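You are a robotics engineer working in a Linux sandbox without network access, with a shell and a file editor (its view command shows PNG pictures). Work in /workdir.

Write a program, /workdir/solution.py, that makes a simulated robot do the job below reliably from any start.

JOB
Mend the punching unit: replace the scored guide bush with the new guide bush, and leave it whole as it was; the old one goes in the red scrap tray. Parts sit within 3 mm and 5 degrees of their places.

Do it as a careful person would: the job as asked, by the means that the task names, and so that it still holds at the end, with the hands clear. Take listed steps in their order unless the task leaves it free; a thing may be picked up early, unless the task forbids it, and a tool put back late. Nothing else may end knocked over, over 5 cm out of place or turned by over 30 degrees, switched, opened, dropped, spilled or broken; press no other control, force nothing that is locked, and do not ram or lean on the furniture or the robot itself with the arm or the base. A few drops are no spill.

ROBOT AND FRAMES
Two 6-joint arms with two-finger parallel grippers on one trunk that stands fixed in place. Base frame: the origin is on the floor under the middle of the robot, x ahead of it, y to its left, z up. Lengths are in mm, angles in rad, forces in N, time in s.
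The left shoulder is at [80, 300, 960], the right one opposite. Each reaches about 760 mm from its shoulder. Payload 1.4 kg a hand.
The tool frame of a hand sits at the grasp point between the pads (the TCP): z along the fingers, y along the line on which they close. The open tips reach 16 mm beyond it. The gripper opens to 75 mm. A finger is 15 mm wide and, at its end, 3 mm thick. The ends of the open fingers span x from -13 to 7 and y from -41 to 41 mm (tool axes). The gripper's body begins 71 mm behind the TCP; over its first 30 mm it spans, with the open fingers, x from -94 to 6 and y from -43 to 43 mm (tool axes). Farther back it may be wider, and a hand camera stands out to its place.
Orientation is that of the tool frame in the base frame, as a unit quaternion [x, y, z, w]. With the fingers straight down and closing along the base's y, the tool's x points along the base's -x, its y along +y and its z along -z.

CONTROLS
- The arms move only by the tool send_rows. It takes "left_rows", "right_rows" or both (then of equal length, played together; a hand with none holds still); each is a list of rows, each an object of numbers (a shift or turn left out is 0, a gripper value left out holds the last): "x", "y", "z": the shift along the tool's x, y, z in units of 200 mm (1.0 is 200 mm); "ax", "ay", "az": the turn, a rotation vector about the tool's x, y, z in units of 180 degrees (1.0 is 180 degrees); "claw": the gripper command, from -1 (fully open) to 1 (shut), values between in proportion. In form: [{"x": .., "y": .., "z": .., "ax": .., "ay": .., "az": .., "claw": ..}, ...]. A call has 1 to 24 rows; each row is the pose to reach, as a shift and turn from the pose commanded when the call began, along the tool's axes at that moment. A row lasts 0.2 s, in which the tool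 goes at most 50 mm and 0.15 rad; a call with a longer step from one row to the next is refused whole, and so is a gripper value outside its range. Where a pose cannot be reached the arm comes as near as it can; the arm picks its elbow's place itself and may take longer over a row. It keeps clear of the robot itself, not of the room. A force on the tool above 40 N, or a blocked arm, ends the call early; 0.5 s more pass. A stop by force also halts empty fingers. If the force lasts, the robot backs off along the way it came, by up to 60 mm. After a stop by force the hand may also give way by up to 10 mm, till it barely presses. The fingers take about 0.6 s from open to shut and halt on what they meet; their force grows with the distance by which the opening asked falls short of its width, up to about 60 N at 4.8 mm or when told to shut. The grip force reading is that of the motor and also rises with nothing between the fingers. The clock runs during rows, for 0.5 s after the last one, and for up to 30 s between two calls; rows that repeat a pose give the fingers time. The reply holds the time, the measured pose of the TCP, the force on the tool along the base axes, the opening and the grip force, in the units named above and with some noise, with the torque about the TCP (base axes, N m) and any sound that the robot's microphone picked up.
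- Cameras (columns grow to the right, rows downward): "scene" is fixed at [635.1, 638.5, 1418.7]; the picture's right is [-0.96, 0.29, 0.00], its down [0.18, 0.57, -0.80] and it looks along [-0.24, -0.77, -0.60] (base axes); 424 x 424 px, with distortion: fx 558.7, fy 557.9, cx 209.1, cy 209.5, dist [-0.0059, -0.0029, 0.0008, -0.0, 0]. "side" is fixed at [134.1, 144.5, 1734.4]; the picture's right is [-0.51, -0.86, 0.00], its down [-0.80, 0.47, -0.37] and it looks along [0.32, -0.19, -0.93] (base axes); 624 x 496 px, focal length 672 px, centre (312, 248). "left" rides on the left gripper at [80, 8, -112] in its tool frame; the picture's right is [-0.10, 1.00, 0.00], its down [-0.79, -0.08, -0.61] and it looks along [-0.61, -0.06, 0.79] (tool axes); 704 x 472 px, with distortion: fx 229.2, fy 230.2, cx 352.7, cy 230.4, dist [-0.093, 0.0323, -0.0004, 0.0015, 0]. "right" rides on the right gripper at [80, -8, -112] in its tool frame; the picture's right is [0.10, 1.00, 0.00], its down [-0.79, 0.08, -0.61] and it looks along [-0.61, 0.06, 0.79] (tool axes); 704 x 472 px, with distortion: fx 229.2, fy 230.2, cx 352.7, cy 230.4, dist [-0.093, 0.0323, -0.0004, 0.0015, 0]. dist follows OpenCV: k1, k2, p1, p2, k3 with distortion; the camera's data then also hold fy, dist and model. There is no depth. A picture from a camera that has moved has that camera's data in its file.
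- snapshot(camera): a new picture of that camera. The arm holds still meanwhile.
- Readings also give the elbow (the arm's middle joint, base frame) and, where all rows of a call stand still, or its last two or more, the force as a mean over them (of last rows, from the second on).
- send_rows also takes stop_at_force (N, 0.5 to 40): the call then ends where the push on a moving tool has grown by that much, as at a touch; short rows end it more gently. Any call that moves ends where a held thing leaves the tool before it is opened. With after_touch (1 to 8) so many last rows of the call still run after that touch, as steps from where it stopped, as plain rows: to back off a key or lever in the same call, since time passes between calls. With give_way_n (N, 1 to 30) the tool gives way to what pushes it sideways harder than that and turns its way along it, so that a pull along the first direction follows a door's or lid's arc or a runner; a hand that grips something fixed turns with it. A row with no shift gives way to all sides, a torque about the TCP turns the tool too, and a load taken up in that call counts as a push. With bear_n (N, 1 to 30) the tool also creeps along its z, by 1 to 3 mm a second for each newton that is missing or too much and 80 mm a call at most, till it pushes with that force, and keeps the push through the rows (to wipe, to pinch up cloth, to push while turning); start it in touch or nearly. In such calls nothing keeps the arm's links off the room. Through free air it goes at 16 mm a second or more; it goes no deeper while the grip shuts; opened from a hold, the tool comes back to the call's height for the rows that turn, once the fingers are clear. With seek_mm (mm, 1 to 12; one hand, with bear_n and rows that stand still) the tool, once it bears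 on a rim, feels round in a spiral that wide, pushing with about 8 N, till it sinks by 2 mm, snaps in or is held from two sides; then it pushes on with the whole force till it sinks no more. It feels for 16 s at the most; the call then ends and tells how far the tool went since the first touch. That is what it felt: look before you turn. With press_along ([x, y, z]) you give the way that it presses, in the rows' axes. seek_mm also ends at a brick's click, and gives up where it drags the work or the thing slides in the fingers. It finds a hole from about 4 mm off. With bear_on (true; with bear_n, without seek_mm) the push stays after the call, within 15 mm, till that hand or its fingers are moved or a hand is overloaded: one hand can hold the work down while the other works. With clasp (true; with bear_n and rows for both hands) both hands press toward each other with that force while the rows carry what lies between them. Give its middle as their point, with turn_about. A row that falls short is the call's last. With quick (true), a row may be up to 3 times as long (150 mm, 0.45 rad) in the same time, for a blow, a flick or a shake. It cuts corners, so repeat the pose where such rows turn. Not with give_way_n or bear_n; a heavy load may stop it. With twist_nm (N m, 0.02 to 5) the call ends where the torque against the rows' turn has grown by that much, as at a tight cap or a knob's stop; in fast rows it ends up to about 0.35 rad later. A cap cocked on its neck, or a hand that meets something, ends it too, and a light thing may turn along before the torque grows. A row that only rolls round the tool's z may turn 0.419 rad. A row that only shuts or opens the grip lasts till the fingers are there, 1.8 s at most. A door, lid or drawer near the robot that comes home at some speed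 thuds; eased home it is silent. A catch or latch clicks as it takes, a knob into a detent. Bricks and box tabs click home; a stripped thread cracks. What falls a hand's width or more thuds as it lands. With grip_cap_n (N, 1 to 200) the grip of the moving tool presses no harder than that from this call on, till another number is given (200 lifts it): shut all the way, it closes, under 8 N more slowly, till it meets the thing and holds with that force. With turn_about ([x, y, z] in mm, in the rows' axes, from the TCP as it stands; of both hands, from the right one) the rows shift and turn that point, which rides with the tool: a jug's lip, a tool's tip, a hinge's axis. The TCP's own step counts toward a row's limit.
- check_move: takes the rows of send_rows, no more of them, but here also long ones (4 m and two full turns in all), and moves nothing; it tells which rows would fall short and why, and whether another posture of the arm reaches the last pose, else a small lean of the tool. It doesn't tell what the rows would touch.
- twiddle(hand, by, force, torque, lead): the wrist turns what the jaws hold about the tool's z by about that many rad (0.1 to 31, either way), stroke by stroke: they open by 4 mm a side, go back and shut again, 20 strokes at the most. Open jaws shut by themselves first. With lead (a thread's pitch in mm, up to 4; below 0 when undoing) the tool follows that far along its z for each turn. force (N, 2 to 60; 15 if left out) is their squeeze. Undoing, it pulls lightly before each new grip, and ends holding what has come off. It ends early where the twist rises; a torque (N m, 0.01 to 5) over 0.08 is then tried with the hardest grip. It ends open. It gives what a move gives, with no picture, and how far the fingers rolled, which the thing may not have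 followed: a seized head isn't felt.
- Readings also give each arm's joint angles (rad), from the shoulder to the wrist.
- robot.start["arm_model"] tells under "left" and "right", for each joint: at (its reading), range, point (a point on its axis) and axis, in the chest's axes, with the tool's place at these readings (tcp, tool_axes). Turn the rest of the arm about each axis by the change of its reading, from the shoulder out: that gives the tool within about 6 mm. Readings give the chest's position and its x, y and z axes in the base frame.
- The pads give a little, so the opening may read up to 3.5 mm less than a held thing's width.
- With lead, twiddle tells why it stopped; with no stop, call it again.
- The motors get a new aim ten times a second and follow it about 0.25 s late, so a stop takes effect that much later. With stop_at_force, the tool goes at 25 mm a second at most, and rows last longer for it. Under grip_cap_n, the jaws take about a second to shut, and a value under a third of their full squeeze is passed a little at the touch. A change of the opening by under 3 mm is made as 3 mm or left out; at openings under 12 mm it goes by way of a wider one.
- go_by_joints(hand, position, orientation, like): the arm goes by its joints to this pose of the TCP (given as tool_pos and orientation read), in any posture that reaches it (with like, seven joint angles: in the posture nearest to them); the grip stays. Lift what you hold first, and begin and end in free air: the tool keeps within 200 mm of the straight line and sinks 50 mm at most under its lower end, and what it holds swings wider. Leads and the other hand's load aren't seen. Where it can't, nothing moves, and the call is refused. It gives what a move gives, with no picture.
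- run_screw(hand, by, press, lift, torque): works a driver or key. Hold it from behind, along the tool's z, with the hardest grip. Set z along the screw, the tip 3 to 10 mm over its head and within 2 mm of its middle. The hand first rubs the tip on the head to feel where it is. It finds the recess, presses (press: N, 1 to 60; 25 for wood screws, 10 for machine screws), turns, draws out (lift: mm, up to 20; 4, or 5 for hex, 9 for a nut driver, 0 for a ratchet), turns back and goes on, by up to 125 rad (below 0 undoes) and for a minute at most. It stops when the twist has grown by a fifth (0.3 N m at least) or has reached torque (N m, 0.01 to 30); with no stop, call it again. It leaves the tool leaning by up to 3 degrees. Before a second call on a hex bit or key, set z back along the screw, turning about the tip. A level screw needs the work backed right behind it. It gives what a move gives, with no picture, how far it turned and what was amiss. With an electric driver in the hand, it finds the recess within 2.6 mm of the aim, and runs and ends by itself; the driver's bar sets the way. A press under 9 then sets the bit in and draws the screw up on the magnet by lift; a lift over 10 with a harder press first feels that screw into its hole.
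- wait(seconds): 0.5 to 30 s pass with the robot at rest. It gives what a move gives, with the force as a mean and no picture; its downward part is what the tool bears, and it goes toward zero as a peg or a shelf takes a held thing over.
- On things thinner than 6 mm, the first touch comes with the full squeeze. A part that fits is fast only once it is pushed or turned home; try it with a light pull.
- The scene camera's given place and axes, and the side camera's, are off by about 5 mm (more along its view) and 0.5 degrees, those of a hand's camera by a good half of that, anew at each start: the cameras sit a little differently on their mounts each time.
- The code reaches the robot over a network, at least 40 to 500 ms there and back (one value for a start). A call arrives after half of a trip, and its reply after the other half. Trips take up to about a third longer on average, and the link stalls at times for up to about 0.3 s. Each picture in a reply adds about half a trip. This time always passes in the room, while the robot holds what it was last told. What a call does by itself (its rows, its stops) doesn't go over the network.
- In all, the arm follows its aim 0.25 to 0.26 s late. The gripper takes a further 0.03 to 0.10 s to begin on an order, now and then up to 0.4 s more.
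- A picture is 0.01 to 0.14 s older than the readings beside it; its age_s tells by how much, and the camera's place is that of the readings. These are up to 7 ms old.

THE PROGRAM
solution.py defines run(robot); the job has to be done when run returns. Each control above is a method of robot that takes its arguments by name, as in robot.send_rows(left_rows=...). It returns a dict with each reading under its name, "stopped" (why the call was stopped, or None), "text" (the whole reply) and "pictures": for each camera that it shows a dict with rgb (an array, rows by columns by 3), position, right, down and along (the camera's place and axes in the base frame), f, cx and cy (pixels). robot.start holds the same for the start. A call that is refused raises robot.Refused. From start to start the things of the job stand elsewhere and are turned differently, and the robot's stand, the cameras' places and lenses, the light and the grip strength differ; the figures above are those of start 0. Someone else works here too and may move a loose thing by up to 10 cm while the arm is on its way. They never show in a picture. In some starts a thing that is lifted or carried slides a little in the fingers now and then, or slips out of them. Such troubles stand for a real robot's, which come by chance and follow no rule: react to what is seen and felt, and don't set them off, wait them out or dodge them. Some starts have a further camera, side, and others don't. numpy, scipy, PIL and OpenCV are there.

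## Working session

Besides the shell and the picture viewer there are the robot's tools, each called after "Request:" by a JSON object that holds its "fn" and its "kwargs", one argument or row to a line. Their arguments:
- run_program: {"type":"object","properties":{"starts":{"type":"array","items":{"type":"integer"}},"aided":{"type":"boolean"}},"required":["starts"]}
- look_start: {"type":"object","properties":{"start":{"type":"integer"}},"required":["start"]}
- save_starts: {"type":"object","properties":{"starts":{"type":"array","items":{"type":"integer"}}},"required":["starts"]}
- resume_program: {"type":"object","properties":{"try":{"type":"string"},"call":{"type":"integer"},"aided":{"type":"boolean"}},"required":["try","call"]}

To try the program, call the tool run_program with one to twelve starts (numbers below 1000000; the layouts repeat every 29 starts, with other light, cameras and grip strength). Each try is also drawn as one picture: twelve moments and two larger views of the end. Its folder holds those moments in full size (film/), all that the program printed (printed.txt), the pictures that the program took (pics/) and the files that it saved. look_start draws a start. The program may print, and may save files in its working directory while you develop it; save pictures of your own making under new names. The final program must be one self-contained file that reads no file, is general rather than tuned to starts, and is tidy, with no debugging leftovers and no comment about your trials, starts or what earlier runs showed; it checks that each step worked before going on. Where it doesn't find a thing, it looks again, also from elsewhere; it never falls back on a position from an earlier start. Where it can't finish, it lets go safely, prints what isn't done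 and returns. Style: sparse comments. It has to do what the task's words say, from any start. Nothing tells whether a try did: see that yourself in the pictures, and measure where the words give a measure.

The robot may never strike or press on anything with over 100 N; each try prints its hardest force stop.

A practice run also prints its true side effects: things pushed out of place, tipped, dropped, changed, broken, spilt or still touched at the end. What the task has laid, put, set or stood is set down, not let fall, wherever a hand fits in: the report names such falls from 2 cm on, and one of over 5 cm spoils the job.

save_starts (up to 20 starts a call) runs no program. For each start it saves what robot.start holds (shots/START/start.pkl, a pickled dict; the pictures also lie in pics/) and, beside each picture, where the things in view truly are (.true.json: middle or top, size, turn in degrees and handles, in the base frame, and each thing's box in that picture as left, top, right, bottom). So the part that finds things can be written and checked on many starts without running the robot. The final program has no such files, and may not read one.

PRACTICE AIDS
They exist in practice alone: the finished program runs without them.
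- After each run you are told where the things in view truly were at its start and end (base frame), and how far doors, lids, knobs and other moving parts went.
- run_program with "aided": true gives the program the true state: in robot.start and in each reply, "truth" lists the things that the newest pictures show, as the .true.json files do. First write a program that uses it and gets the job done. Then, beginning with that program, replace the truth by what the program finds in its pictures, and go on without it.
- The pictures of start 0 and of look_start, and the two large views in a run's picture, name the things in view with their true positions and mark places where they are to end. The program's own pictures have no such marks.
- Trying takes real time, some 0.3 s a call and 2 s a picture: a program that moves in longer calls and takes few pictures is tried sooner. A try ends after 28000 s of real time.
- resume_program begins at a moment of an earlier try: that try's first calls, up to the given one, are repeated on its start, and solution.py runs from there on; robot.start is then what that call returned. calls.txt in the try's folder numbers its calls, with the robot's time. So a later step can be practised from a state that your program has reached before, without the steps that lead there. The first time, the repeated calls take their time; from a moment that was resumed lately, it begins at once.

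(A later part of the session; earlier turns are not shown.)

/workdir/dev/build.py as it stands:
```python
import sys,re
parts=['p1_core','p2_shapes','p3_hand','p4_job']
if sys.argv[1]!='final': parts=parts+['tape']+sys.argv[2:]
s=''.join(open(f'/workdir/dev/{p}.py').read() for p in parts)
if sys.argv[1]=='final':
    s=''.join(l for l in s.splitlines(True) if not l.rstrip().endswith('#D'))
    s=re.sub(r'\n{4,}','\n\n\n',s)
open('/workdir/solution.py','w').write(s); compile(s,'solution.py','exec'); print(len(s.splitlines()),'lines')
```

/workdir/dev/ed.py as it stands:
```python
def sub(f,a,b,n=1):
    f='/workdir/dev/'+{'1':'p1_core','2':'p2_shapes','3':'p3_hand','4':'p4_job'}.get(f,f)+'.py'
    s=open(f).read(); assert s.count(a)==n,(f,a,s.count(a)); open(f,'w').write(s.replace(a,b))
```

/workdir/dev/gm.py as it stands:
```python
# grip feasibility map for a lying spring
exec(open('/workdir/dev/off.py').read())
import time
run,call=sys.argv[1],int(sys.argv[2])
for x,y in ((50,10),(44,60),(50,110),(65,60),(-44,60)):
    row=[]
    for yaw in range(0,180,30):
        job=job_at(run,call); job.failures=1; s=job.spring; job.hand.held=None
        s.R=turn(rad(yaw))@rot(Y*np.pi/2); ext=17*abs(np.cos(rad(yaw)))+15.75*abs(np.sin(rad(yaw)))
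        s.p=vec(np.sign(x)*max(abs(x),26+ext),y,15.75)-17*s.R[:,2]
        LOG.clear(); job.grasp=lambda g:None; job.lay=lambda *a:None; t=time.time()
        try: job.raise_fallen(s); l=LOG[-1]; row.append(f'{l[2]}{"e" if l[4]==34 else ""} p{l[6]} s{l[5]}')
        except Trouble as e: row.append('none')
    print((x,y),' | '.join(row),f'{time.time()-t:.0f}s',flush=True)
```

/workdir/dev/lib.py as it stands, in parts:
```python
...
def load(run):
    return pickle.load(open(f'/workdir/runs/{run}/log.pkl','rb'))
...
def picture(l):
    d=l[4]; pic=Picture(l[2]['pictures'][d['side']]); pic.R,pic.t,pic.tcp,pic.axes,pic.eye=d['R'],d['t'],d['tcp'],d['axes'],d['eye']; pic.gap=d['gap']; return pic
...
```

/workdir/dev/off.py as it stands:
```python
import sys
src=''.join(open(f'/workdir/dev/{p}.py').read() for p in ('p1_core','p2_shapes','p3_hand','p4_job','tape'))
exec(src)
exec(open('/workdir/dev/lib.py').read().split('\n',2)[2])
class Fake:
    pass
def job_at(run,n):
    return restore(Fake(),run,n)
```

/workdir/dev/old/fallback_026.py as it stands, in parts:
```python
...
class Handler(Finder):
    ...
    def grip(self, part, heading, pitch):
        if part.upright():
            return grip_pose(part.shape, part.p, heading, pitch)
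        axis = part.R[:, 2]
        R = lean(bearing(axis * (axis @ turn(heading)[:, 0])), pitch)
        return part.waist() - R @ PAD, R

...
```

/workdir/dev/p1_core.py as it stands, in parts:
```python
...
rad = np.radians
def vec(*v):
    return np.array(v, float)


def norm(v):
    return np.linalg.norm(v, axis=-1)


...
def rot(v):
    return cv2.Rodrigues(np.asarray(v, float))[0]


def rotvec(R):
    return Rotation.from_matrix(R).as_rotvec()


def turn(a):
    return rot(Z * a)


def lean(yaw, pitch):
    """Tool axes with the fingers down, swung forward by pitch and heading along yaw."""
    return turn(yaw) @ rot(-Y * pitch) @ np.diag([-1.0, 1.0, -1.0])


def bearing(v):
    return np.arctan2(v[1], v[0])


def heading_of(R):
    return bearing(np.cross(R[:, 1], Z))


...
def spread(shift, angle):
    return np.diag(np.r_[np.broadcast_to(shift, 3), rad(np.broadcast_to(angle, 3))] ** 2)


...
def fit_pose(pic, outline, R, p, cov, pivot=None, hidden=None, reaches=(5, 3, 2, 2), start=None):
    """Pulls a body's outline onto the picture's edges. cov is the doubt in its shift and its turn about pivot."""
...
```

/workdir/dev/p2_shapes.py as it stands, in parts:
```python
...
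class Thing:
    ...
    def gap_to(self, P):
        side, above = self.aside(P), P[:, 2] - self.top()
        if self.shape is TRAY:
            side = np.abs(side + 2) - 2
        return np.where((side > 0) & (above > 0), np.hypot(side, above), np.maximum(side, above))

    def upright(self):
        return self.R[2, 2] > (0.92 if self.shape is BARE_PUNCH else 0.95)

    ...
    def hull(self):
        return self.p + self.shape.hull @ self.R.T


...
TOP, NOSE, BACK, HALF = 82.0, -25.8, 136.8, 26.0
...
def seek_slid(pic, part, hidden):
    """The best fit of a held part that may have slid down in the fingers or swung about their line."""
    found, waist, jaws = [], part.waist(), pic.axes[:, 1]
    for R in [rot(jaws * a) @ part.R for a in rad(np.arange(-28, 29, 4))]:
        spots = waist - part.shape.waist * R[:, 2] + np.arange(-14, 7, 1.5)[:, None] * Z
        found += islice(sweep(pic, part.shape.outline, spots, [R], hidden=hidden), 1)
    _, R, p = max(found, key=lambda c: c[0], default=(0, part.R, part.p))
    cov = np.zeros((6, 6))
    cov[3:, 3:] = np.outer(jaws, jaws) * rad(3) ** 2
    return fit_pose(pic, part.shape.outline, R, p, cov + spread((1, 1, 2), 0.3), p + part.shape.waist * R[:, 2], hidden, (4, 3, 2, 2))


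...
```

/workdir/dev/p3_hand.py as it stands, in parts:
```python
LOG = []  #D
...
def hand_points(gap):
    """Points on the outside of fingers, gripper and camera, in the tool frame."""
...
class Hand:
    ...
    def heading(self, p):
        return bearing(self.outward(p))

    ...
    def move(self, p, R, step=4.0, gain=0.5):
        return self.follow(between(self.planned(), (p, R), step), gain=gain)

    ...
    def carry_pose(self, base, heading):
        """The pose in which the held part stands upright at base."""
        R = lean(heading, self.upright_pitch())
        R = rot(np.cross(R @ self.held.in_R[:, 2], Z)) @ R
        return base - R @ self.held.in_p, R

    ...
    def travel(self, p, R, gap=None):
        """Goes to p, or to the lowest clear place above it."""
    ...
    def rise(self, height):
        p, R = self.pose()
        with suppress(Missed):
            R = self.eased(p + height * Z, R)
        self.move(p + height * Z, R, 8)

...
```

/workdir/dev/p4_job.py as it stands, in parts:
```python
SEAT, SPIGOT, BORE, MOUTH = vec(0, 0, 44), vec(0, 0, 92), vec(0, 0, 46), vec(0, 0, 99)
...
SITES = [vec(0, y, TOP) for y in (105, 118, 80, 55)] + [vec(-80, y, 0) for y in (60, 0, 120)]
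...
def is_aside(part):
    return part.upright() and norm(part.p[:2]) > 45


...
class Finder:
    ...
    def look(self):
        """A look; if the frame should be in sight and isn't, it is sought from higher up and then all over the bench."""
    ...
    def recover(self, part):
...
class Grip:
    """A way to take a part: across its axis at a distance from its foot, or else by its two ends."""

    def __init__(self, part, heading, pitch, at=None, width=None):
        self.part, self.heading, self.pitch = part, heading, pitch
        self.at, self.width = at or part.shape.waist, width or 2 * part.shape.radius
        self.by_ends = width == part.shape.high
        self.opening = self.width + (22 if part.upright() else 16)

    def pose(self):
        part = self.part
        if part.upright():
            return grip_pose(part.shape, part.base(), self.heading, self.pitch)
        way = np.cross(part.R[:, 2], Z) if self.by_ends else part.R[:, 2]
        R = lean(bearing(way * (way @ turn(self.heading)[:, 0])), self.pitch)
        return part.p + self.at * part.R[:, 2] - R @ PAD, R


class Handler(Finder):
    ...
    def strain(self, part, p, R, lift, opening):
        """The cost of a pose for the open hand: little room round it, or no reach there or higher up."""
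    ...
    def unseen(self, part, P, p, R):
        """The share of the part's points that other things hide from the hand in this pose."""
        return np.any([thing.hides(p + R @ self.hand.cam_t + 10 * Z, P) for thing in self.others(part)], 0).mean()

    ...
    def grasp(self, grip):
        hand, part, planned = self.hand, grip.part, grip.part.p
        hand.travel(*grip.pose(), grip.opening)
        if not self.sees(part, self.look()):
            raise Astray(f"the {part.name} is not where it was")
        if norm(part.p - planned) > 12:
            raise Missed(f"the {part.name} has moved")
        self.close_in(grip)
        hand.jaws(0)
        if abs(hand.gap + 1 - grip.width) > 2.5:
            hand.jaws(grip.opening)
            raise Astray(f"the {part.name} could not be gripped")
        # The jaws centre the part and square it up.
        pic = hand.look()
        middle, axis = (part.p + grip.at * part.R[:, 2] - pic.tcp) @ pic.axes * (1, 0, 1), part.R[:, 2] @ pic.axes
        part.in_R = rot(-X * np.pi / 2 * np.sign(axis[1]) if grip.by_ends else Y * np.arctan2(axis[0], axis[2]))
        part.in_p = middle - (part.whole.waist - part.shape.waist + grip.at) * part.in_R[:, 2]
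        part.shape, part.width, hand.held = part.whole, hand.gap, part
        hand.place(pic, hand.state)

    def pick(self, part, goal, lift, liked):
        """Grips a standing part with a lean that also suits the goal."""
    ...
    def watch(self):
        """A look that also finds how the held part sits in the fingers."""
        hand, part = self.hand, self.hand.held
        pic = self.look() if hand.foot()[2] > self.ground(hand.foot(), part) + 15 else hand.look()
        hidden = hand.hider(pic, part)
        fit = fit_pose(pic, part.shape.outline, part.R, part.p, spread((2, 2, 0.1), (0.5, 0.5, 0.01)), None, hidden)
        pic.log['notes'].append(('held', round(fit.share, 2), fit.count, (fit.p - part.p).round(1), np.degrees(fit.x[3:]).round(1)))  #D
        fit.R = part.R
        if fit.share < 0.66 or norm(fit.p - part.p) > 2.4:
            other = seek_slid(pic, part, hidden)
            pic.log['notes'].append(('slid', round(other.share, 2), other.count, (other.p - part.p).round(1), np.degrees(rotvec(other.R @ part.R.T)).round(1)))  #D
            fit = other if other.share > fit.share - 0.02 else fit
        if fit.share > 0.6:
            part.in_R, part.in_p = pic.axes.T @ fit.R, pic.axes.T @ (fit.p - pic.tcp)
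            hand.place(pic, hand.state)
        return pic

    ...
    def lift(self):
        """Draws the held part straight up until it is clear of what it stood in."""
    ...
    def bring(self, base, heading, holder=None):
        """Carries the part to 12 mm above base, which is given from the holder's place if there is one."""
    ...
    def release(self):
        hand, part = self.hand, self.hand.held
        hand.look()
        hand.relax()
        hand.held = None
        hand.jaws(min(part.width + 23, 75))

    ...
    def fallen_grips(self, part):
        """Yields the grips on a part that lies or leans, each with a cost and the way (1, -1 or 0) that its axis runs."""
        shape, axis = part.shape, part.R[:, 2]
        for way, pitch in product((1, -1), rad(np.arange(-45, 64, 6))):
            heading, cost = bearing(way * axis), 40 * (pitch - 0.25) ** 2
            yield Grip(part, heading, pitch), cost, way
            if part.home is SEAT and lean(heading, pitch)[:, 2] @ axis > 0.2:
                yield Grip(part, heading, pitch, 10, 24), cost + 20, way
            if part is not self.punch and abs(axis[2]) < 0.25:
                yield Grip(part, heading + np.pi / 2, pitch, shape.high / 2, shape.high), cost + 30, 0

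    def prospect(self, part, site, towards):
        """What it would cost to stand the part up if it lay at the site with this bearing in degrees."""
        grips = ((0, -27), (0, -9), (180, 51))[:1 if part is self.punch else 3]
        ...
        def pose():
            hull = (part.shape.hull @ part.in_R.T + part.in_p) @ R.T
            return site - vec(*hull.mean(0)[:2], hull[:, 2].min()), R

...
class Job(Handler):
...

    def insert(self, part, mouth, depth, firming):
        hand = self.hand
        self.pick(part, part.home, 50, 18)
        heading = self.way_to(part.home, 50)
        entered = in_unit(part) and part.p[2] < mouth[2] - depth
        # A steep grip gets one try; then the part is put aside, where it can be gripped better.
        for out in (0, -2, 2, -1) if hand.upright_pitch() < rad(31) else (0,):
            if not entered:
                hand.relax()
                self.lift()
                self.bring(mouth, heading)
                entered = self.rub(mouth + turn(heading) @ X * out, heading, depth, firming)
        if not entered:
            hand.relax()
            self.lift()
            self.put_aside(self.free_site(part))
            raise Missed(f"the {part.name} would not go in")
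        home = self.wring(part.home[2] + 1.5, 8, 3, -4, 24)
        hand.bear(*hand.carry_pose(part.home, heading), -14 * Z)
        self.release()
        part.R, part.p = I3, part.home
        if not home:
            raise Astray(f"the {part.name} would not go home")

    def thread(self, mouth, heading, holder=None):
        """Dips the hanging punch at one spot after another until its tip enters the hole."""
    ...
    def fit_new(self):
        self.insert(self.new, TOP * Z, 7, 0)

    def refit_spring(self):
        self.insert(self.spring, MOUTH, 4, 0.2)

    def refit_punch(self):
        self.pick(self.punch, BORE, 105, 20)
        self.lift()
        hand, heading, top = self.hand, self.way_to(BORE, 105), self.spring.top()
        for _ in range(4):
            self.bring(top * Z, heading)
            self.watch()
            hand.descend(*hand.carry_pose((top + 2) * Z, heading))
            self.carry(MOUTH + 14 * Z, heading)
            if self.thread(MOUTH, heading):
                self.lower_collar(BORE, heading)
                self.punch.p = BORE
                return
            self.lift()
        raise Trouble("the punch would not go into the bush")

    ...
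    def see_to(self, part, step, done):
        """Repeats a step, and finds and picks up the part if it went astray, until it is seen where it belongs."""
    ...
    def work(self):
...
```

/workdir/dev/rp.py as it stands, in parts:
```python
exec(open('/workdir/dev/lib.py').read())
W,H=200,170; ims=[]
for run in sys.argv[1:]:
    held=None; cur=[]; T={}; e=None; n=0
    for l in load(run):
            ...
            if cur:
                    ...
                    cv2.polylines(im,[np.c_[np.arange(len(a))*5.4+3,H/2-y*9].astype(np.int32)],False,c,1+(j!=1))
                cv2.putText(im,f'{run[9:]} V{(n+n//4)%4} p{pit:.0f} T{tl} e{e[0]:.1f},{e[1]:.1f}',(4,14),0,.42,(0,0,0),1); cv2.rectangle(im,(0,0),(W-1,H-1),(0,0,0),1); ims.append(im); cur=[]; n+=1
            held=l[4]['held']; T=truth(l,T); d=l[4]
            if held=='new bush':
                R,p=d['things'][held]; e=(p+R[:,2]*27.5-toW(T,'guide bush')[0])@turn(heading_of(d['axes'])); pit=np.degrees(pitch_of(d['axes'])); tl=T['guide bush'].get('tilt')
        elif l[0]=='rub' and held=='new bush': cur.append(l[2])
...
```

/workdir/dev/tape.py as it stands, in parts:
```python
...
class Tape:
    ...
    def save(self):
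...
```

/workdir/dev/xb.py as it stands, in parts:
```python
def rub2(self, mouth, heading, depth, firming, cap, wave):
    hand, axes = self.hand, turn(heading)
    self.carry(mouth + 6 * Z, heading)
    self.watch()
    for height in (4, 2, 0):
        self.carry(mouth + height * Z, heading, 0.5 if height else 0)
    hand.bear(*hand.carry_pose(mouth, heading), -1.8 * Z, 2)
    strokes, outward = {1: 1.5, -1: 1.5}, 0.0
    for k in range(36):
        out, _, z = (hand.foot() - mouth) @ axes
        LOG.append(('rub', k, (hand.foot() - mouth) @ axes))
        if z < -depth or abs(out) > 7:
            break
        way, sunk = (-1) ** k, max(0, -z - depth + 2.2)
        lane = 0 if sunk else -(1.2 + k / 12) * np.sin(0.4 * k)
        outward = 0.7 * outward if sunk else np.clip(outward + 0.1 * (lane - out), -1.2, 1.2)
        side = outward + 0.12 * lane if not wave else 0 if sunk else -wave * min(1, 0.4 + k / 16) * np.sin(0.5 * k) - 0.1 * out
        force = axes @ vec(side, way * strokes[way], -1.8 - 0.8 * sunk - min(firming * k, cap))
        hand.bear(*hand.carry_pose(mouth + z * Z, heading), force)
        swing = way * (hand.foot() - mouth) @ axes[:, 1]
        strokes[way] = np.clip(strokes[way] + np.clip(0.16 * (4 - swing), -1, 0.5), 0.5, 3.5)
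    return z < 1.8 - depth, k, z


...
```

View /tmp/v.png

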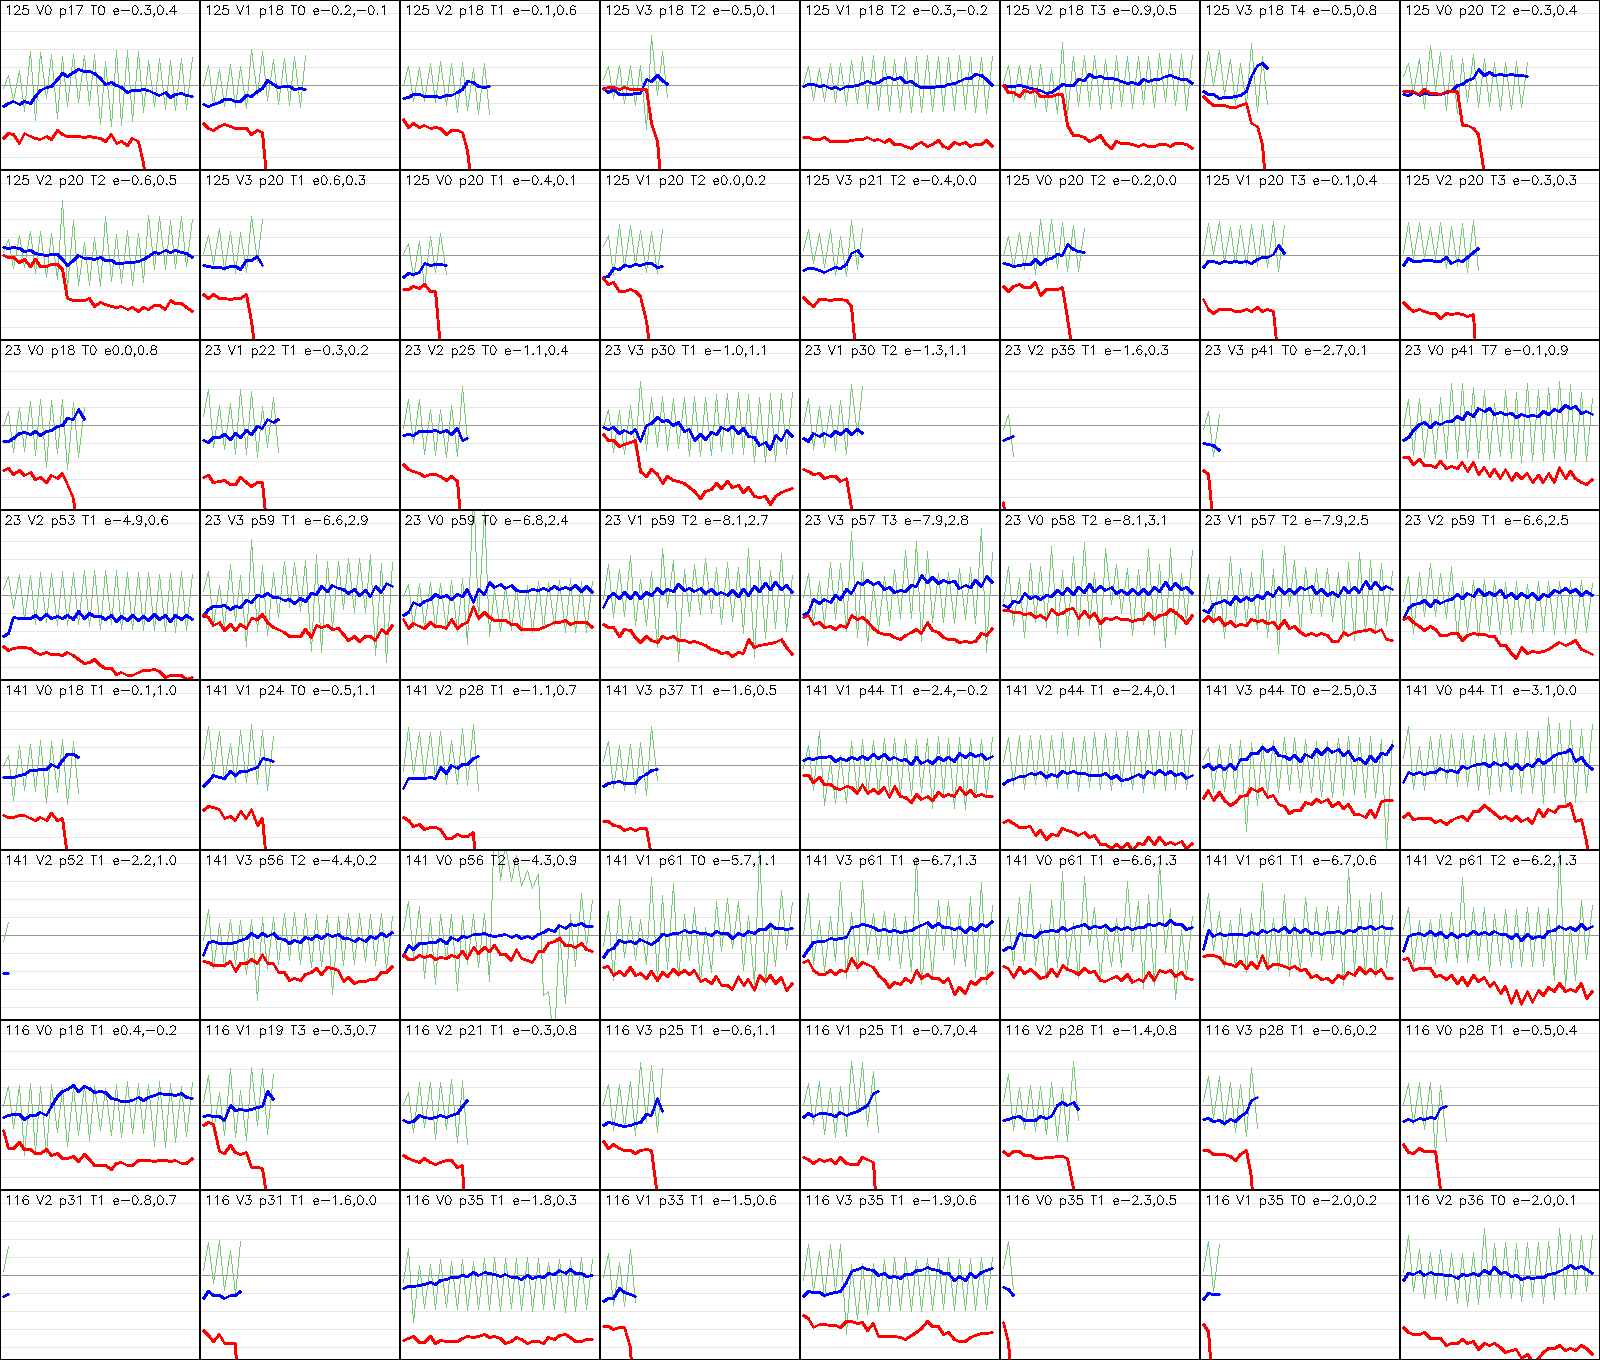

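```bash
cd /workdir; sed -e "s/new bush/spring/g; s/guide bush/stripper spring/g; s/27.5/17/; s/\*5.4/*4.4/; s/ V{(n+n\/\/4)%4}//" dev/rp.py > /tmp/rp.py; python3 /tmp/rp.py 056_start143 052_start114 052_start116 052_start118 052_start119 052_start120 052_start122 052_start124 051_start111 049_start105 034_start11 034_start15 034_start26 031_start62 034_start19 051_start110 049_start101
```

```text
(no output)
```

View /tmp/v.png

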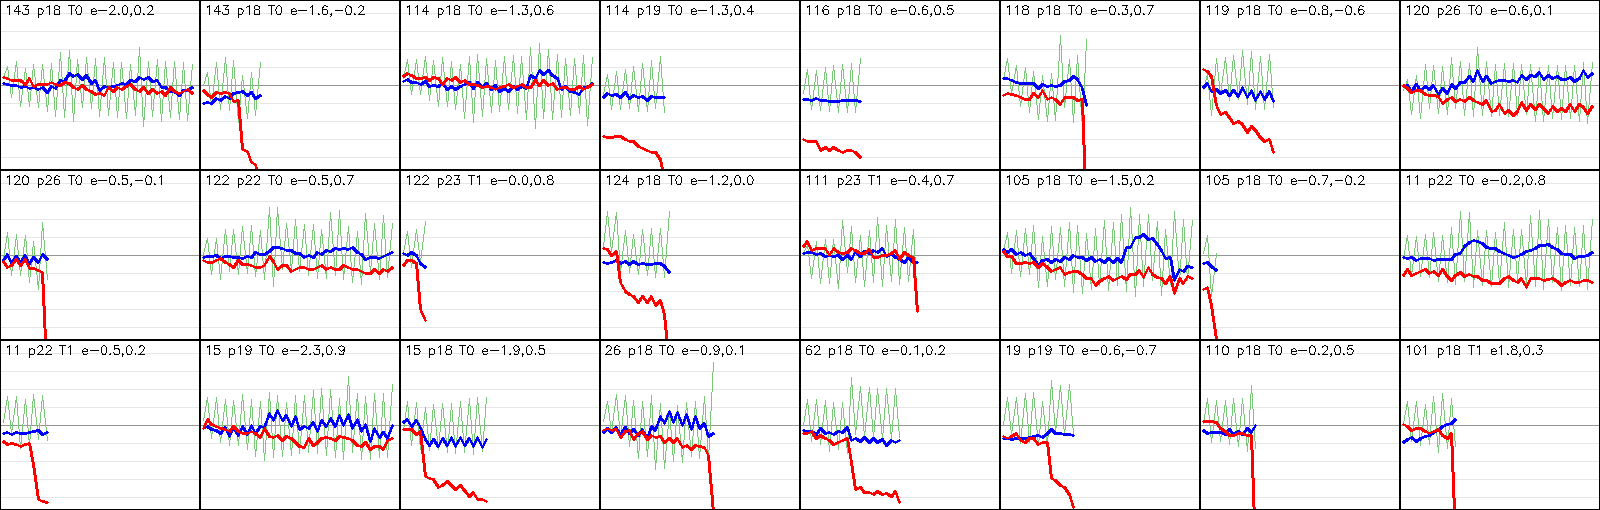

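```bash
cd /workdir; python3 - <<'E'
exec(open('dev/ed.py').read())
sub('2','''    _, R, p = max(found, key=lambda c: c[0], default=(0, part.R, part.p))
    cov = np.zeros((6, 6))
    cov[3:, 3:] = np.outer(jaws, jaws) * rad(3) ** 2
    return fit_pose(pic, part.shape.outline, R, p, cov + spread((1, 1, 2), 0.3), p + part.shape.waist * R[:, 2], hidden, (4, 3, 2, 2))
''','''    cov = spread((1, 1, 2), 0.3)
    cov[3:, 3:] += np.outer(jaws, jaws) * rad(3) ** 2
    fits = [fit_pose(pic, part.shape.outline, R, p, cov, p + part.shape.waist * R[:, 2], hidden, (4, 3, 2, 2))
            for _, R, p in [(0, part.R, part.p)] + sorted(found, key=lambda c: -c[0])[:3]]
    return max(fits, key=lambda fit: fit.share)
''')
sub('4','''        if fit.share < 0.66 or norm(fit.p - part.p) > 2.4:
''','''        doubtful = fit.share < 0.66 or norm(fit.p - part.p) > 2.4
        if doubtful or part is self.punch:
''')
sub('4','fit = other if other.share > fit.share - 0.02 else fit','fit = other if other.share - fit.share > (-0.02 if doubtful else 0.04) else fit')
sub('4','''            if z < -depth or abs(out) > 7:
                break
            way, sunk = (-1) ** k, max(0, -z - depth + 2.2)
''','''            way, sunk = (-1) ** k, max(0, -z - depth + 2.2)
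            if z < -depth or abs(out) > 7 or k > 23 and not sunk:
                break
''')
sub('4','def insert(self, part, mouth, depth, firming):','def insert(self, part, mouth, inset, depth, firming):')
sub('4','for out in (0, -2, 2, -1) if','for out in (0, -1.8, 1.5, -0.8, -3, 2.5) if')
sub('4','turn(heading) @ X * out, heading, depth, firming)','turn(heading) @ X * (out - inset), heading, depth, firming)')
sub('4','self.insert(self.new, TOP * Z, 7, 0)','self.insert(self.new, TOP * Z, 0, 7, 0)')
sub('4','self.insert(self.spring, MOUTH, 4, 0.2)','self.insert(self.spring, MOUTH, 1, 4, 0.2)')
sub('4','''        for _ in range(4):
            self.bring(top * Z, heading)''','''        # The camera tells least about the tip's place along the heading.
        for out in (0, -2.5, 2.5, 0):
            self.bring(top * Z, heading)''')
sub('4','if self.thread(MOUTH, heading):','if self.thread(MOUTH + turn(heading) @ X * out, heading):')
E
cat > dev/wt.py <<'E'
# offline: watch() with a wrong believed tilt
exec(open('/workdir/dev/off.py').read())
import time
for run in sys.argv[1:]:
    call=0; seq=[]
    for l in load(run):
        call+=l[0] in('send','look')
        if l[0]=='look' and l[4]['held']=='punch' and l[1] in('lift','bring','refit_punch'): seq.append((call,l))
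    seq=seq[-3:]; out=[]; t=time.time()
    for a in (0,-4,-2,2,4):
        job=job_at(run,seq[-1][0]); h=job.hand; part=h.held; R0,p0=part.in_R,part.in_p; c=p0+85*R0[:,2]
        Q=rot(Y*rad(a)); part.in_R,part.in_p=Q@R0,c+Q@(p0-c); r=[]
        for _,l in seq:
            pic=picture(l); pic.log=dict(notes=[]); part.R,part.p=pic.axes@part.in_R,pic.tcp+pic.axes@part.in_p
            job.look=h.look=lambda: pic; h.place=lambda *a: None; job.watch()
            r.append(f'{(pic.axes@(part.in_p-p0))@turn(heading_of(pic.axes))[:,0]:+.1f}')
        out.append(f'{a}: '+' '.join(r)+f' ({np.degrees(rotvec(part.in_R@R0.T))[1]:+.1f})')
    print(run[-3:],' | '.join(out),f'{(time.time()-t)/15:.1f}s',flush=True)
E
(python3 dev/wt.py 056_start141 056_start143 052_start114 052_start115 052_start116 052_start117 052_start118 > /tmp/a.txt 2>&1 &); python3 dev/wt.py 052_start119 052_start120 052_start121 052_start122 052_start123 052_start124 052_start125; sleep 5; cat /tmp/a.txt
```

```text
119 0: -0.1 -0.1 +0.0 (-0.0) | -4: +0.1 +0.1 +0.2 (-0.4) | -2: +0.1 +0.1 +0.2 (-0.4) | 2: +0.1 +0.1 +0.2 (-0.4) | 4: +0.1 +0.1 +0.2 (-0.4) 0.3s
120 0: +0.1 -0.1 +0.0 (+0.0) | -4: +0.3 +0.1 +0.2 (-0.5) | -2: +0.6 +0.4 +0.5 (-2.0) | 2: +0.3 +0.1 +0.2 (-0.5) | 4: +0.3 +0.1 +0.2 (-0.4) 0.2s
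121 0: +0.1 -0.1 +0.0 (-0.0) | -4: +0.3 +0.1 +0.2 (-0.4) | -2: +0.6 +0.6 +0.5 (-2.0) | 2: -3.0 -2.9 +0.4 (-0.4) | 4: +0.3 +0.1 +0.2 (-0.4) 0.2s
122 0: +0.2 +0.1 +0.0 (+0.0) | -4: +4.4 -0.1 -0.1 (-0.0) | -2: +1.0 +0.4 +0.3 (-2.0) | 2: -1.5 +0.2 +0.1 (+0.1) | 4: -5.6 -4.6 +0.2 (+0.1) 0.2s
123 0: +0.1 -0.1 +0.0 (-0.0) | -4: +0.3 +0.1 +0.2 (-0.4) | -2: +0.7 +0.4 +0.4 (-2.0) | 2: +0.3 +0.1 +0.2 (-0.4) | 4: +0.3 +0.2 +0.2 (-0.4) 0.2s
124 0: +0.1 +0.1 +0.0 (+0.0) | -4: +3.8 +3.5 +0.1 (-0.5) | -2: +0.6 +0.7 +0.6 (-2.0) | 2: -2.3 +0.3 +0.3 (-0.3) | 4: +0.2 +0.2 +0.2 (-0.4) 0.2s
125 0: +0.1 +0.0 +0.0 (+0.0) | -4: +4.6 +0.3 +0.3 (-0.1) | -2: +0.9 +0.5 +0.6 (-2.0) | 2: +0.3 +0.1 +0.1 (-0.4) | 4: +0.3 +0.1 +0.1 (-0.4) 0.2s
141 0: +0.0 -0.0 +0.1 (+0.0) | -4: +0.3 +0.3 +0.3 (-0.3) | -2: +0.3 +0.3 +0.3 (-0.3) | 2: -4.5 +0.1 +0.1 (-0.3) | 4: +0.3 +0.3 +0.3 (-0.3) 0.2s
143 0: +0.2 -0.1 +0.0 (+0.0) | -4: +0.7 +0.4 +0.5 (+0.2) | -2: +1.3 +1.3 +1.3 (-2.0) | 2: +0.7 +0.4 +0.5 (+0.2) | 4: -6.8 -0.1 +0.0 (+0.2) 0.2s
114 0: +0.0 +0.0 +0.1 (+0.0) | -4: +0.4 +0.4 +0.4 (+0.2) | -2: +0.4 +0.4 +0.4 (+0.2) | 2: -2.5 +0.4 +0.4 (+0.2) | 4: +0.4 +0.4 +0.4 (+0.2) 0.2s
115 0: +0.4 -0.0 +0.1 (+0.0) | -4: +0.8 +0.3 +0.5 (-0.4) | -2: +1.1 +0.5 +0.9 (-2.0) | 2: -3.1 +0.3 +0.5 (-0.1) | 4: +0.8 +0.4 +0.5 (-0.4) 0.2s
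116 0: +0.1 +0.1 +0.0 (+0.0) | -4: +4.1 +4.0 +0.0 (-0.2) | -2: +0.8 +0.5 +0.4 (-2.0) | 2: -3.6 +0.2 +0.2 (-0.2) | 4: +0.4 +0.3 +0.2 (-0.2) 0.2s
117 0: +0.2 +0.1 +0.0 (-0.0) | -4: +0.5 +0.3 +0.3 (-0.4) | -2: +0.8 +0.5 +0.4 (-2.0) | 2: -2.4 -2.5 +0.3 (-0.3) | 4: +0.5 +0.3 +0.3 (-0.4) 0.2s
118 0: +0.1 -0.1 +0.1 (-0.0) | -4: +0.3 +0.1 +0.2 (-0.3) | -2: +0.7 +0.4 +0.4 (-2.0) | 2: -3.3 -2.4 +0.4 (-0.0) | 4: +0.3 +0.1 +0.2 (-0.3) 0.2s
```

```bash
cd /workdir; cat > /tmp/t.py <<'E'
exec(open('/workdir/dev/off.py').read())
for run in sys.argv[1:]:
    run=run.split('/')[-1]; call=0; out=[]
    for l in load(run):
        call+=l[0] in('send','look')
        if l[0]=='look' and l[4]['held']=='punch' and any(n[0]=='held' for n in l[4]['notes']):
            job=job_at(run,call-1); h=job.hand; part=h.held; R0,p0=part.in_R,part.in_p
            pic=picture(l); pic.log=dict(notes=[]); part.R,part.p=pic.axes@part.in_R,pic.tcp+pic.axes@part.in_p
            job.look=h.look=lambda: pic; h.place=lambda *a: None; job.watch()
            a=np.degrees(rotvec(part.in_R@R0.T))[1]
            out.append(f'{l[1][:2]}{a:+.1f}{[n[1] for n in pic.log["notes"]]}' if abs(a)>.01 else '.')
    print(run[-3:],*out,flush=True)
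E
(python3 /tmp/t.py runs/056* runs/052* > /tmp/a.txt 2>&1 &); python3 /tmp/t.py runs/049* runs/051*; sleep 15; cat /tmp/a.txt
```

```text
100 . . . .
101 . . . li-0.4[np.float64(0.88), np.float64(0.88)] . .
102 . . . . . .
103 . . . . . .
104 . . . . . .
105 . . . . . .
106 . . . . . .
107 . . . . . . .
108 . . . . . .
109 . . . . . .
110 . . . . . .
111 . . . . . .
112 . . . . . .
113 . . . . . .
141 . . . . . .
143 . . . . . .
114 . . . . . .
115 . . . . . .
116 . . . . . . .
117 . . . . . .
118 . . . . . .
119 . . . . . .
120 . . . . . .
121 . . . . . .
122 . . . li+1.9[np.float64(0.88), np.float64(0.89)] . .
123 . . . . . .
124 . . . . . . .
125 . . . . . .
```

```bash
cd /workdir; python3 - <<'E'
exec(open('dev/ed.py').read())
sub('4','''    """A way to take a part: across its axis at a distance from its foot, or else by its two ends."""

    def __init__(self, part, heading, pitch, at=None, width=None):
        self.part, self.heading, self.pitch = part, heading, pitch
''','''    """A way to take a part: across its axis at a distance from its foot, by its two ends, or askew."""

    def __init__(self, part, heading, pitch, at=None, width=None, skew=0):
        self.part, self.heading, self.pitch, self.skew = part, heading + skew, pitch, skew
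''')
sub('4',"self.opening = self.width + (22 if part.upright() else 16)","self.opening = self.width + (22 if part.upright() else 16) + 20 * abs(skew)")
sub('4',"R = lean(bearing(way * (way @ turn(self.heading)[:, 0])), self.pitch)","R = lean(bearing(way * (way @ turn(self.heading)[:, 0])) + self.skew, self.pitch)")
sub('4',"if abs(hand.gap + 1 - grip.width) > 2.5:","if abs(hand.gap + 1 - grip.width) > 2.5 + 20 * abs(grip.skew):")
sub('4','''        part.in_p = middle -''','''        if grip.skew:
            part.in_R = pic.axes.T @ part.R
        part.in_p = middle -''')
sub('4',"part.shape, part.width, hand.held = part.whole, hand.gap, part","part.shape, part.width, hand.held = part.whole, min(hand.gap, grip.width), part")
sub('4','''shape.high / 2, shape.high), cost + 30, 0
''','''shape.high / 2, shape.high), cost + 30, 0
                for skew in rad((-44, -22, 22, 44)):
                    yield Grip(part, heading, pitch, skew=skew), cost + 60 + 60 * abs(skew), 0
''')
E
python3 - <<'E'
s=open('/workdir/dev/gm.py').read().replace('''{"e" if l[4]==34 else ""}''','''{"e" if l[4]==34 else ""}{"k%.0f"%np.degrees(G[0].skew) if G[0].skew else ""}''').replace("job.grasp=lambda g:None","G=[]; job.grasp=G.append")
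open('/workdir/dev/gm.py','w').write(s)
E
python3 dev/gm.py 056_start141 203; python3 dev/gm.py 056_start143 191
```

```text
(50, 10) 250 p9 s-23 | 491k-22 p9 s-14 | 619e p9 s-51 | 353e p9 s-20 | 556k44 p9 s-36 | 461k22 p9 s-29 4s
(44, 60) 519 p15 s-29 | 665k-22 p15 s-19 | none | 553e p15 s-26 | none | 662k22 p15 s-34 4s
(50, 110) 613 p21 s-33 | 605k-22 p21 s-24 | 704k-44 p21 s-15 | 605e p21 s-31 | 797e p21 s0 | 573k44 p21 s-16 4s
(65, 60) 353 p21 s-27 | 464k-22 p21 s-19 | 735k-44 p21 s-10 | 349e p21 s-25 | 587k-22 p39 s73 | 432k22 p21 s-33 4s
(-44, 60) 301 p39 s-34 | 354k-22 p51 s-26 | 363e p51 s-62 | 272e p39 s-31 | 354e p51 s-1 | 131 p51 s-61 5s
(50, 10) 141 p3 s52 | 206 p-9 s83 | 325 p-33 s112 | 457e p9 s52 | 605k44 p9 s35 | 380 p-9 s20 4s
(44, 60) 126 p-3 s48 | 216 p-9 s78 | 389 p-33 s108 | 531e p9 s48 | 716k44 p-3 s30 | 404 p-9 s15 3s
(50, 110) 128 p3 s42 | 194 p-3 s73 | 305 p-21 s103 | 442e p9 s42 | 605e p9 s71 | 370 p-9 s10 3s
(65, 60) 135 p3 s46 | 158 p-9 s76 | 138 p-33 s106 | 324 p45 s-44 | 350 p-15 s-15 | 317 p-3 s14 4s
(-44, 60) 307 p-21 s-120 | 358 p-15 s-89 | 405k-44 p-21 s-104 | 297e p-21 s239 | 297 p57 s-2 | 104 p51 s27 4s
```

```bash
cd /workdir; cat > /tmp/t.py <<'E'
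exec(open('/workdir/dev/off.py').read())
for x,y,yaw in ((50,10,30),(44,60,60),(44,60,120),(44,60,90),(50,110,60)):
    job=job_at('056_start141',203); job.failures=0; s=job.spring; h=job.hand; h.held=None
    s.R=turn(rad(yaw))@rot(Y*np.pi/2); ext=17*abs(np.cos(rad(yaw)))+15.75*abs(np.sin(rad(yaw)))
    s.p=vec(np.sign(x)*max(abs(x),26+ext),y,15.75)-17*s.R[:,2]; out=[]
    for g,c,w in job.fallen_grips(s):
        p,R=g.pose(); st=job.strain(s,p,R,30,g.opening)
        if st<1000:
            P=hand_points(g.opening)@R.T+p; gap=job.frame.gap_to(P); out.append((round(st+c),round(c),round(60*job.unseen(s,s.hull(),p,R)),round(np.degrees(g.heading)),round(np.degrees(g.pitch)),round(gap.min()),hand_points(g.opening)[gap.argmin()].round().tolist()))
    print((x,y,yaw),sorted(out)[:2])
E
python3 /tmp/t.py; grep -n "def gap_to" -A8 dev/p2_shapes.py
```

```text
(50, 10, 30) [(188, 83, 60, 8, 9, -1, [7.0, 50.0, -60.0]), (221, 106, 60, -14, 9, -1, [7.0, -31.0, -60.0])]
(44, 60, 60) [(636, 106, 60, 16, 15, -13, [7.0, 53.0, -48.0]), (797, 31, 60, -30, 21, -19, [7.0, -43.0, -37.0])]
(44, 60, 120) [(655, 30, 60, 30, 15, -16, [7.0, 43.0, -37.0]), (658, 106, 60, -16, 15, -14, [7.0, -53.0, -48.0])]
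(44, 60, 90) [(237, 30, 60, 0, 15, -4, [7.0, -25.0, -48.0]), (410, 31, 60, 0, 21, -9, [7.0, -25.0, -48.0])]
(50, 110, 60) [(338, 107, 60, 16, 21, -5, [7.0, 31.0, -60.0]), (394, 108, 60, 16, 27, -6, [7.0, 31.0, -60.0])]
122:    def gap_to(self, P):
123-        side, above = self.aside(P), P[:, 2] - self.top()
124-        if self.shape is TRAY:
125-            side = np.abs(side + 2) - 2
126-        return np.where((side > 0) & (above > 0), np.hypot(side, above), np.maximum(side, above))
127-
128-    def upright(self):
129-        return self.R[2, 2] > (0.92 if self.shape is BARE_PUNCH else 0.95)
130-
```

```bash
cd /workdir; python3 - <<'E'
exec(open('dev/ed.py').read())
sub('4',"self.opening = self.width + (22 if part.upright() else 16) + 20 * abs(skew)","self.slack = 20 * min(abs(skew), 0.75)\n        self.opening = self.width + (22 if part.upright() else 16) + self.slack")
sub('4',"> 2.5 + 20 * abs(grip.skew):","> 2.5 + grip.slack:")
sub('4','''                for skew in rad((-44, -22, 22, 44)):
                    yield Grip(part, heading, pitch, skew=skew), cost + 60 + 60 * abs(skew), 0
''','''                for skew in rad(np.arange(-78, 79, 12)):
                    if 0 < pitch < 0.7 and (part is self.spring or abs(skew) < 0.8):
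                        yield Grip(part, heading, pitch, skew=skew), cost + 80 + 30 * abs(skew), 0
''')
E
python3 dev/gm.py 056_start141 203; cat > dev/xs.py <<'E'


def trials(self):
    hand, part = self.hand, self.spring
    for y, heading in ((20, 45), (70, -40), (100, 25)):
        self.pick(part, SITES[0], 35, 20)
        self.lift()
        hand.travel(*hand.carry_pose(vec(52, y, 100), rad(heading)))
        hand.look()
        p, R = hand.pose(); R = lean(rad(heading), rad(62))
        hand.move(vec(44, y, 125), R); hand.look(); hand.move(vec(46, y, 104), R)
        self.release(); hand.rise(30)
        try:
            self.recover(part)
            self.see_to(part, self.park_spring, lambda s: is_aside(s) and s.p[0] < 26)
            print('ok', y)
        except Trouble as t:
            print(y, t); break
    raise SystemExit
Job.park_spring0 = Job.park_spring
def run(robot):
    robot = Tape(robot); job = Job(robot)
    job.steps = {k: v for k, v in list(job.steps.items())[:2]}; job.steps['x'] = (job.old, lambda: trials(job), is_home)
    try: job.work()
    except (Trouble, SystemExit) as t: print(t)
    finally: pickle.dump(LOG, open('log.pkl', 'wb')); robot.save()
E
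python3 dev/build.py dev xs
```

```text
(50, 10) 243 p9 s-23 | 431k-30 p9 s-22 | 461k-66 p9 s-27 | 358e p9 s-20 | 469k54 p9 s-26 | 438k30 p9 s-21 4s
(44, 60) 525 p15 s-29 | 567k-30 p15 s-27 | 683k-54 p15 s-20 | 542e p15 s-26 | 654k54 p15 s-32 | 563k30 p15 s-26 4s
(50, 110) 614 p21 s-33 | 703k-18 p21 s-20 | 664k-54 p21 s-25 | 577k-78 p21 s-19 | 614k66 p21 s-24 | 548k42 p21 s-18 6s
(65, 60) 354 p21 s-27 | 456k-30 p21 s-27 | 477k-66 p21 s-32 | 337e p21 s-25 | 442k54 p21 s-31 | 403k30 p21 s-25 7s
(-44, 60) 305 p39 s-34 | 361k-30 p39 s-34 | 356k-54 p39 s-26 | 271e p39 s-31 | 347e p51 s-1 | 136 p51 s-61 7s
1863 lines
```

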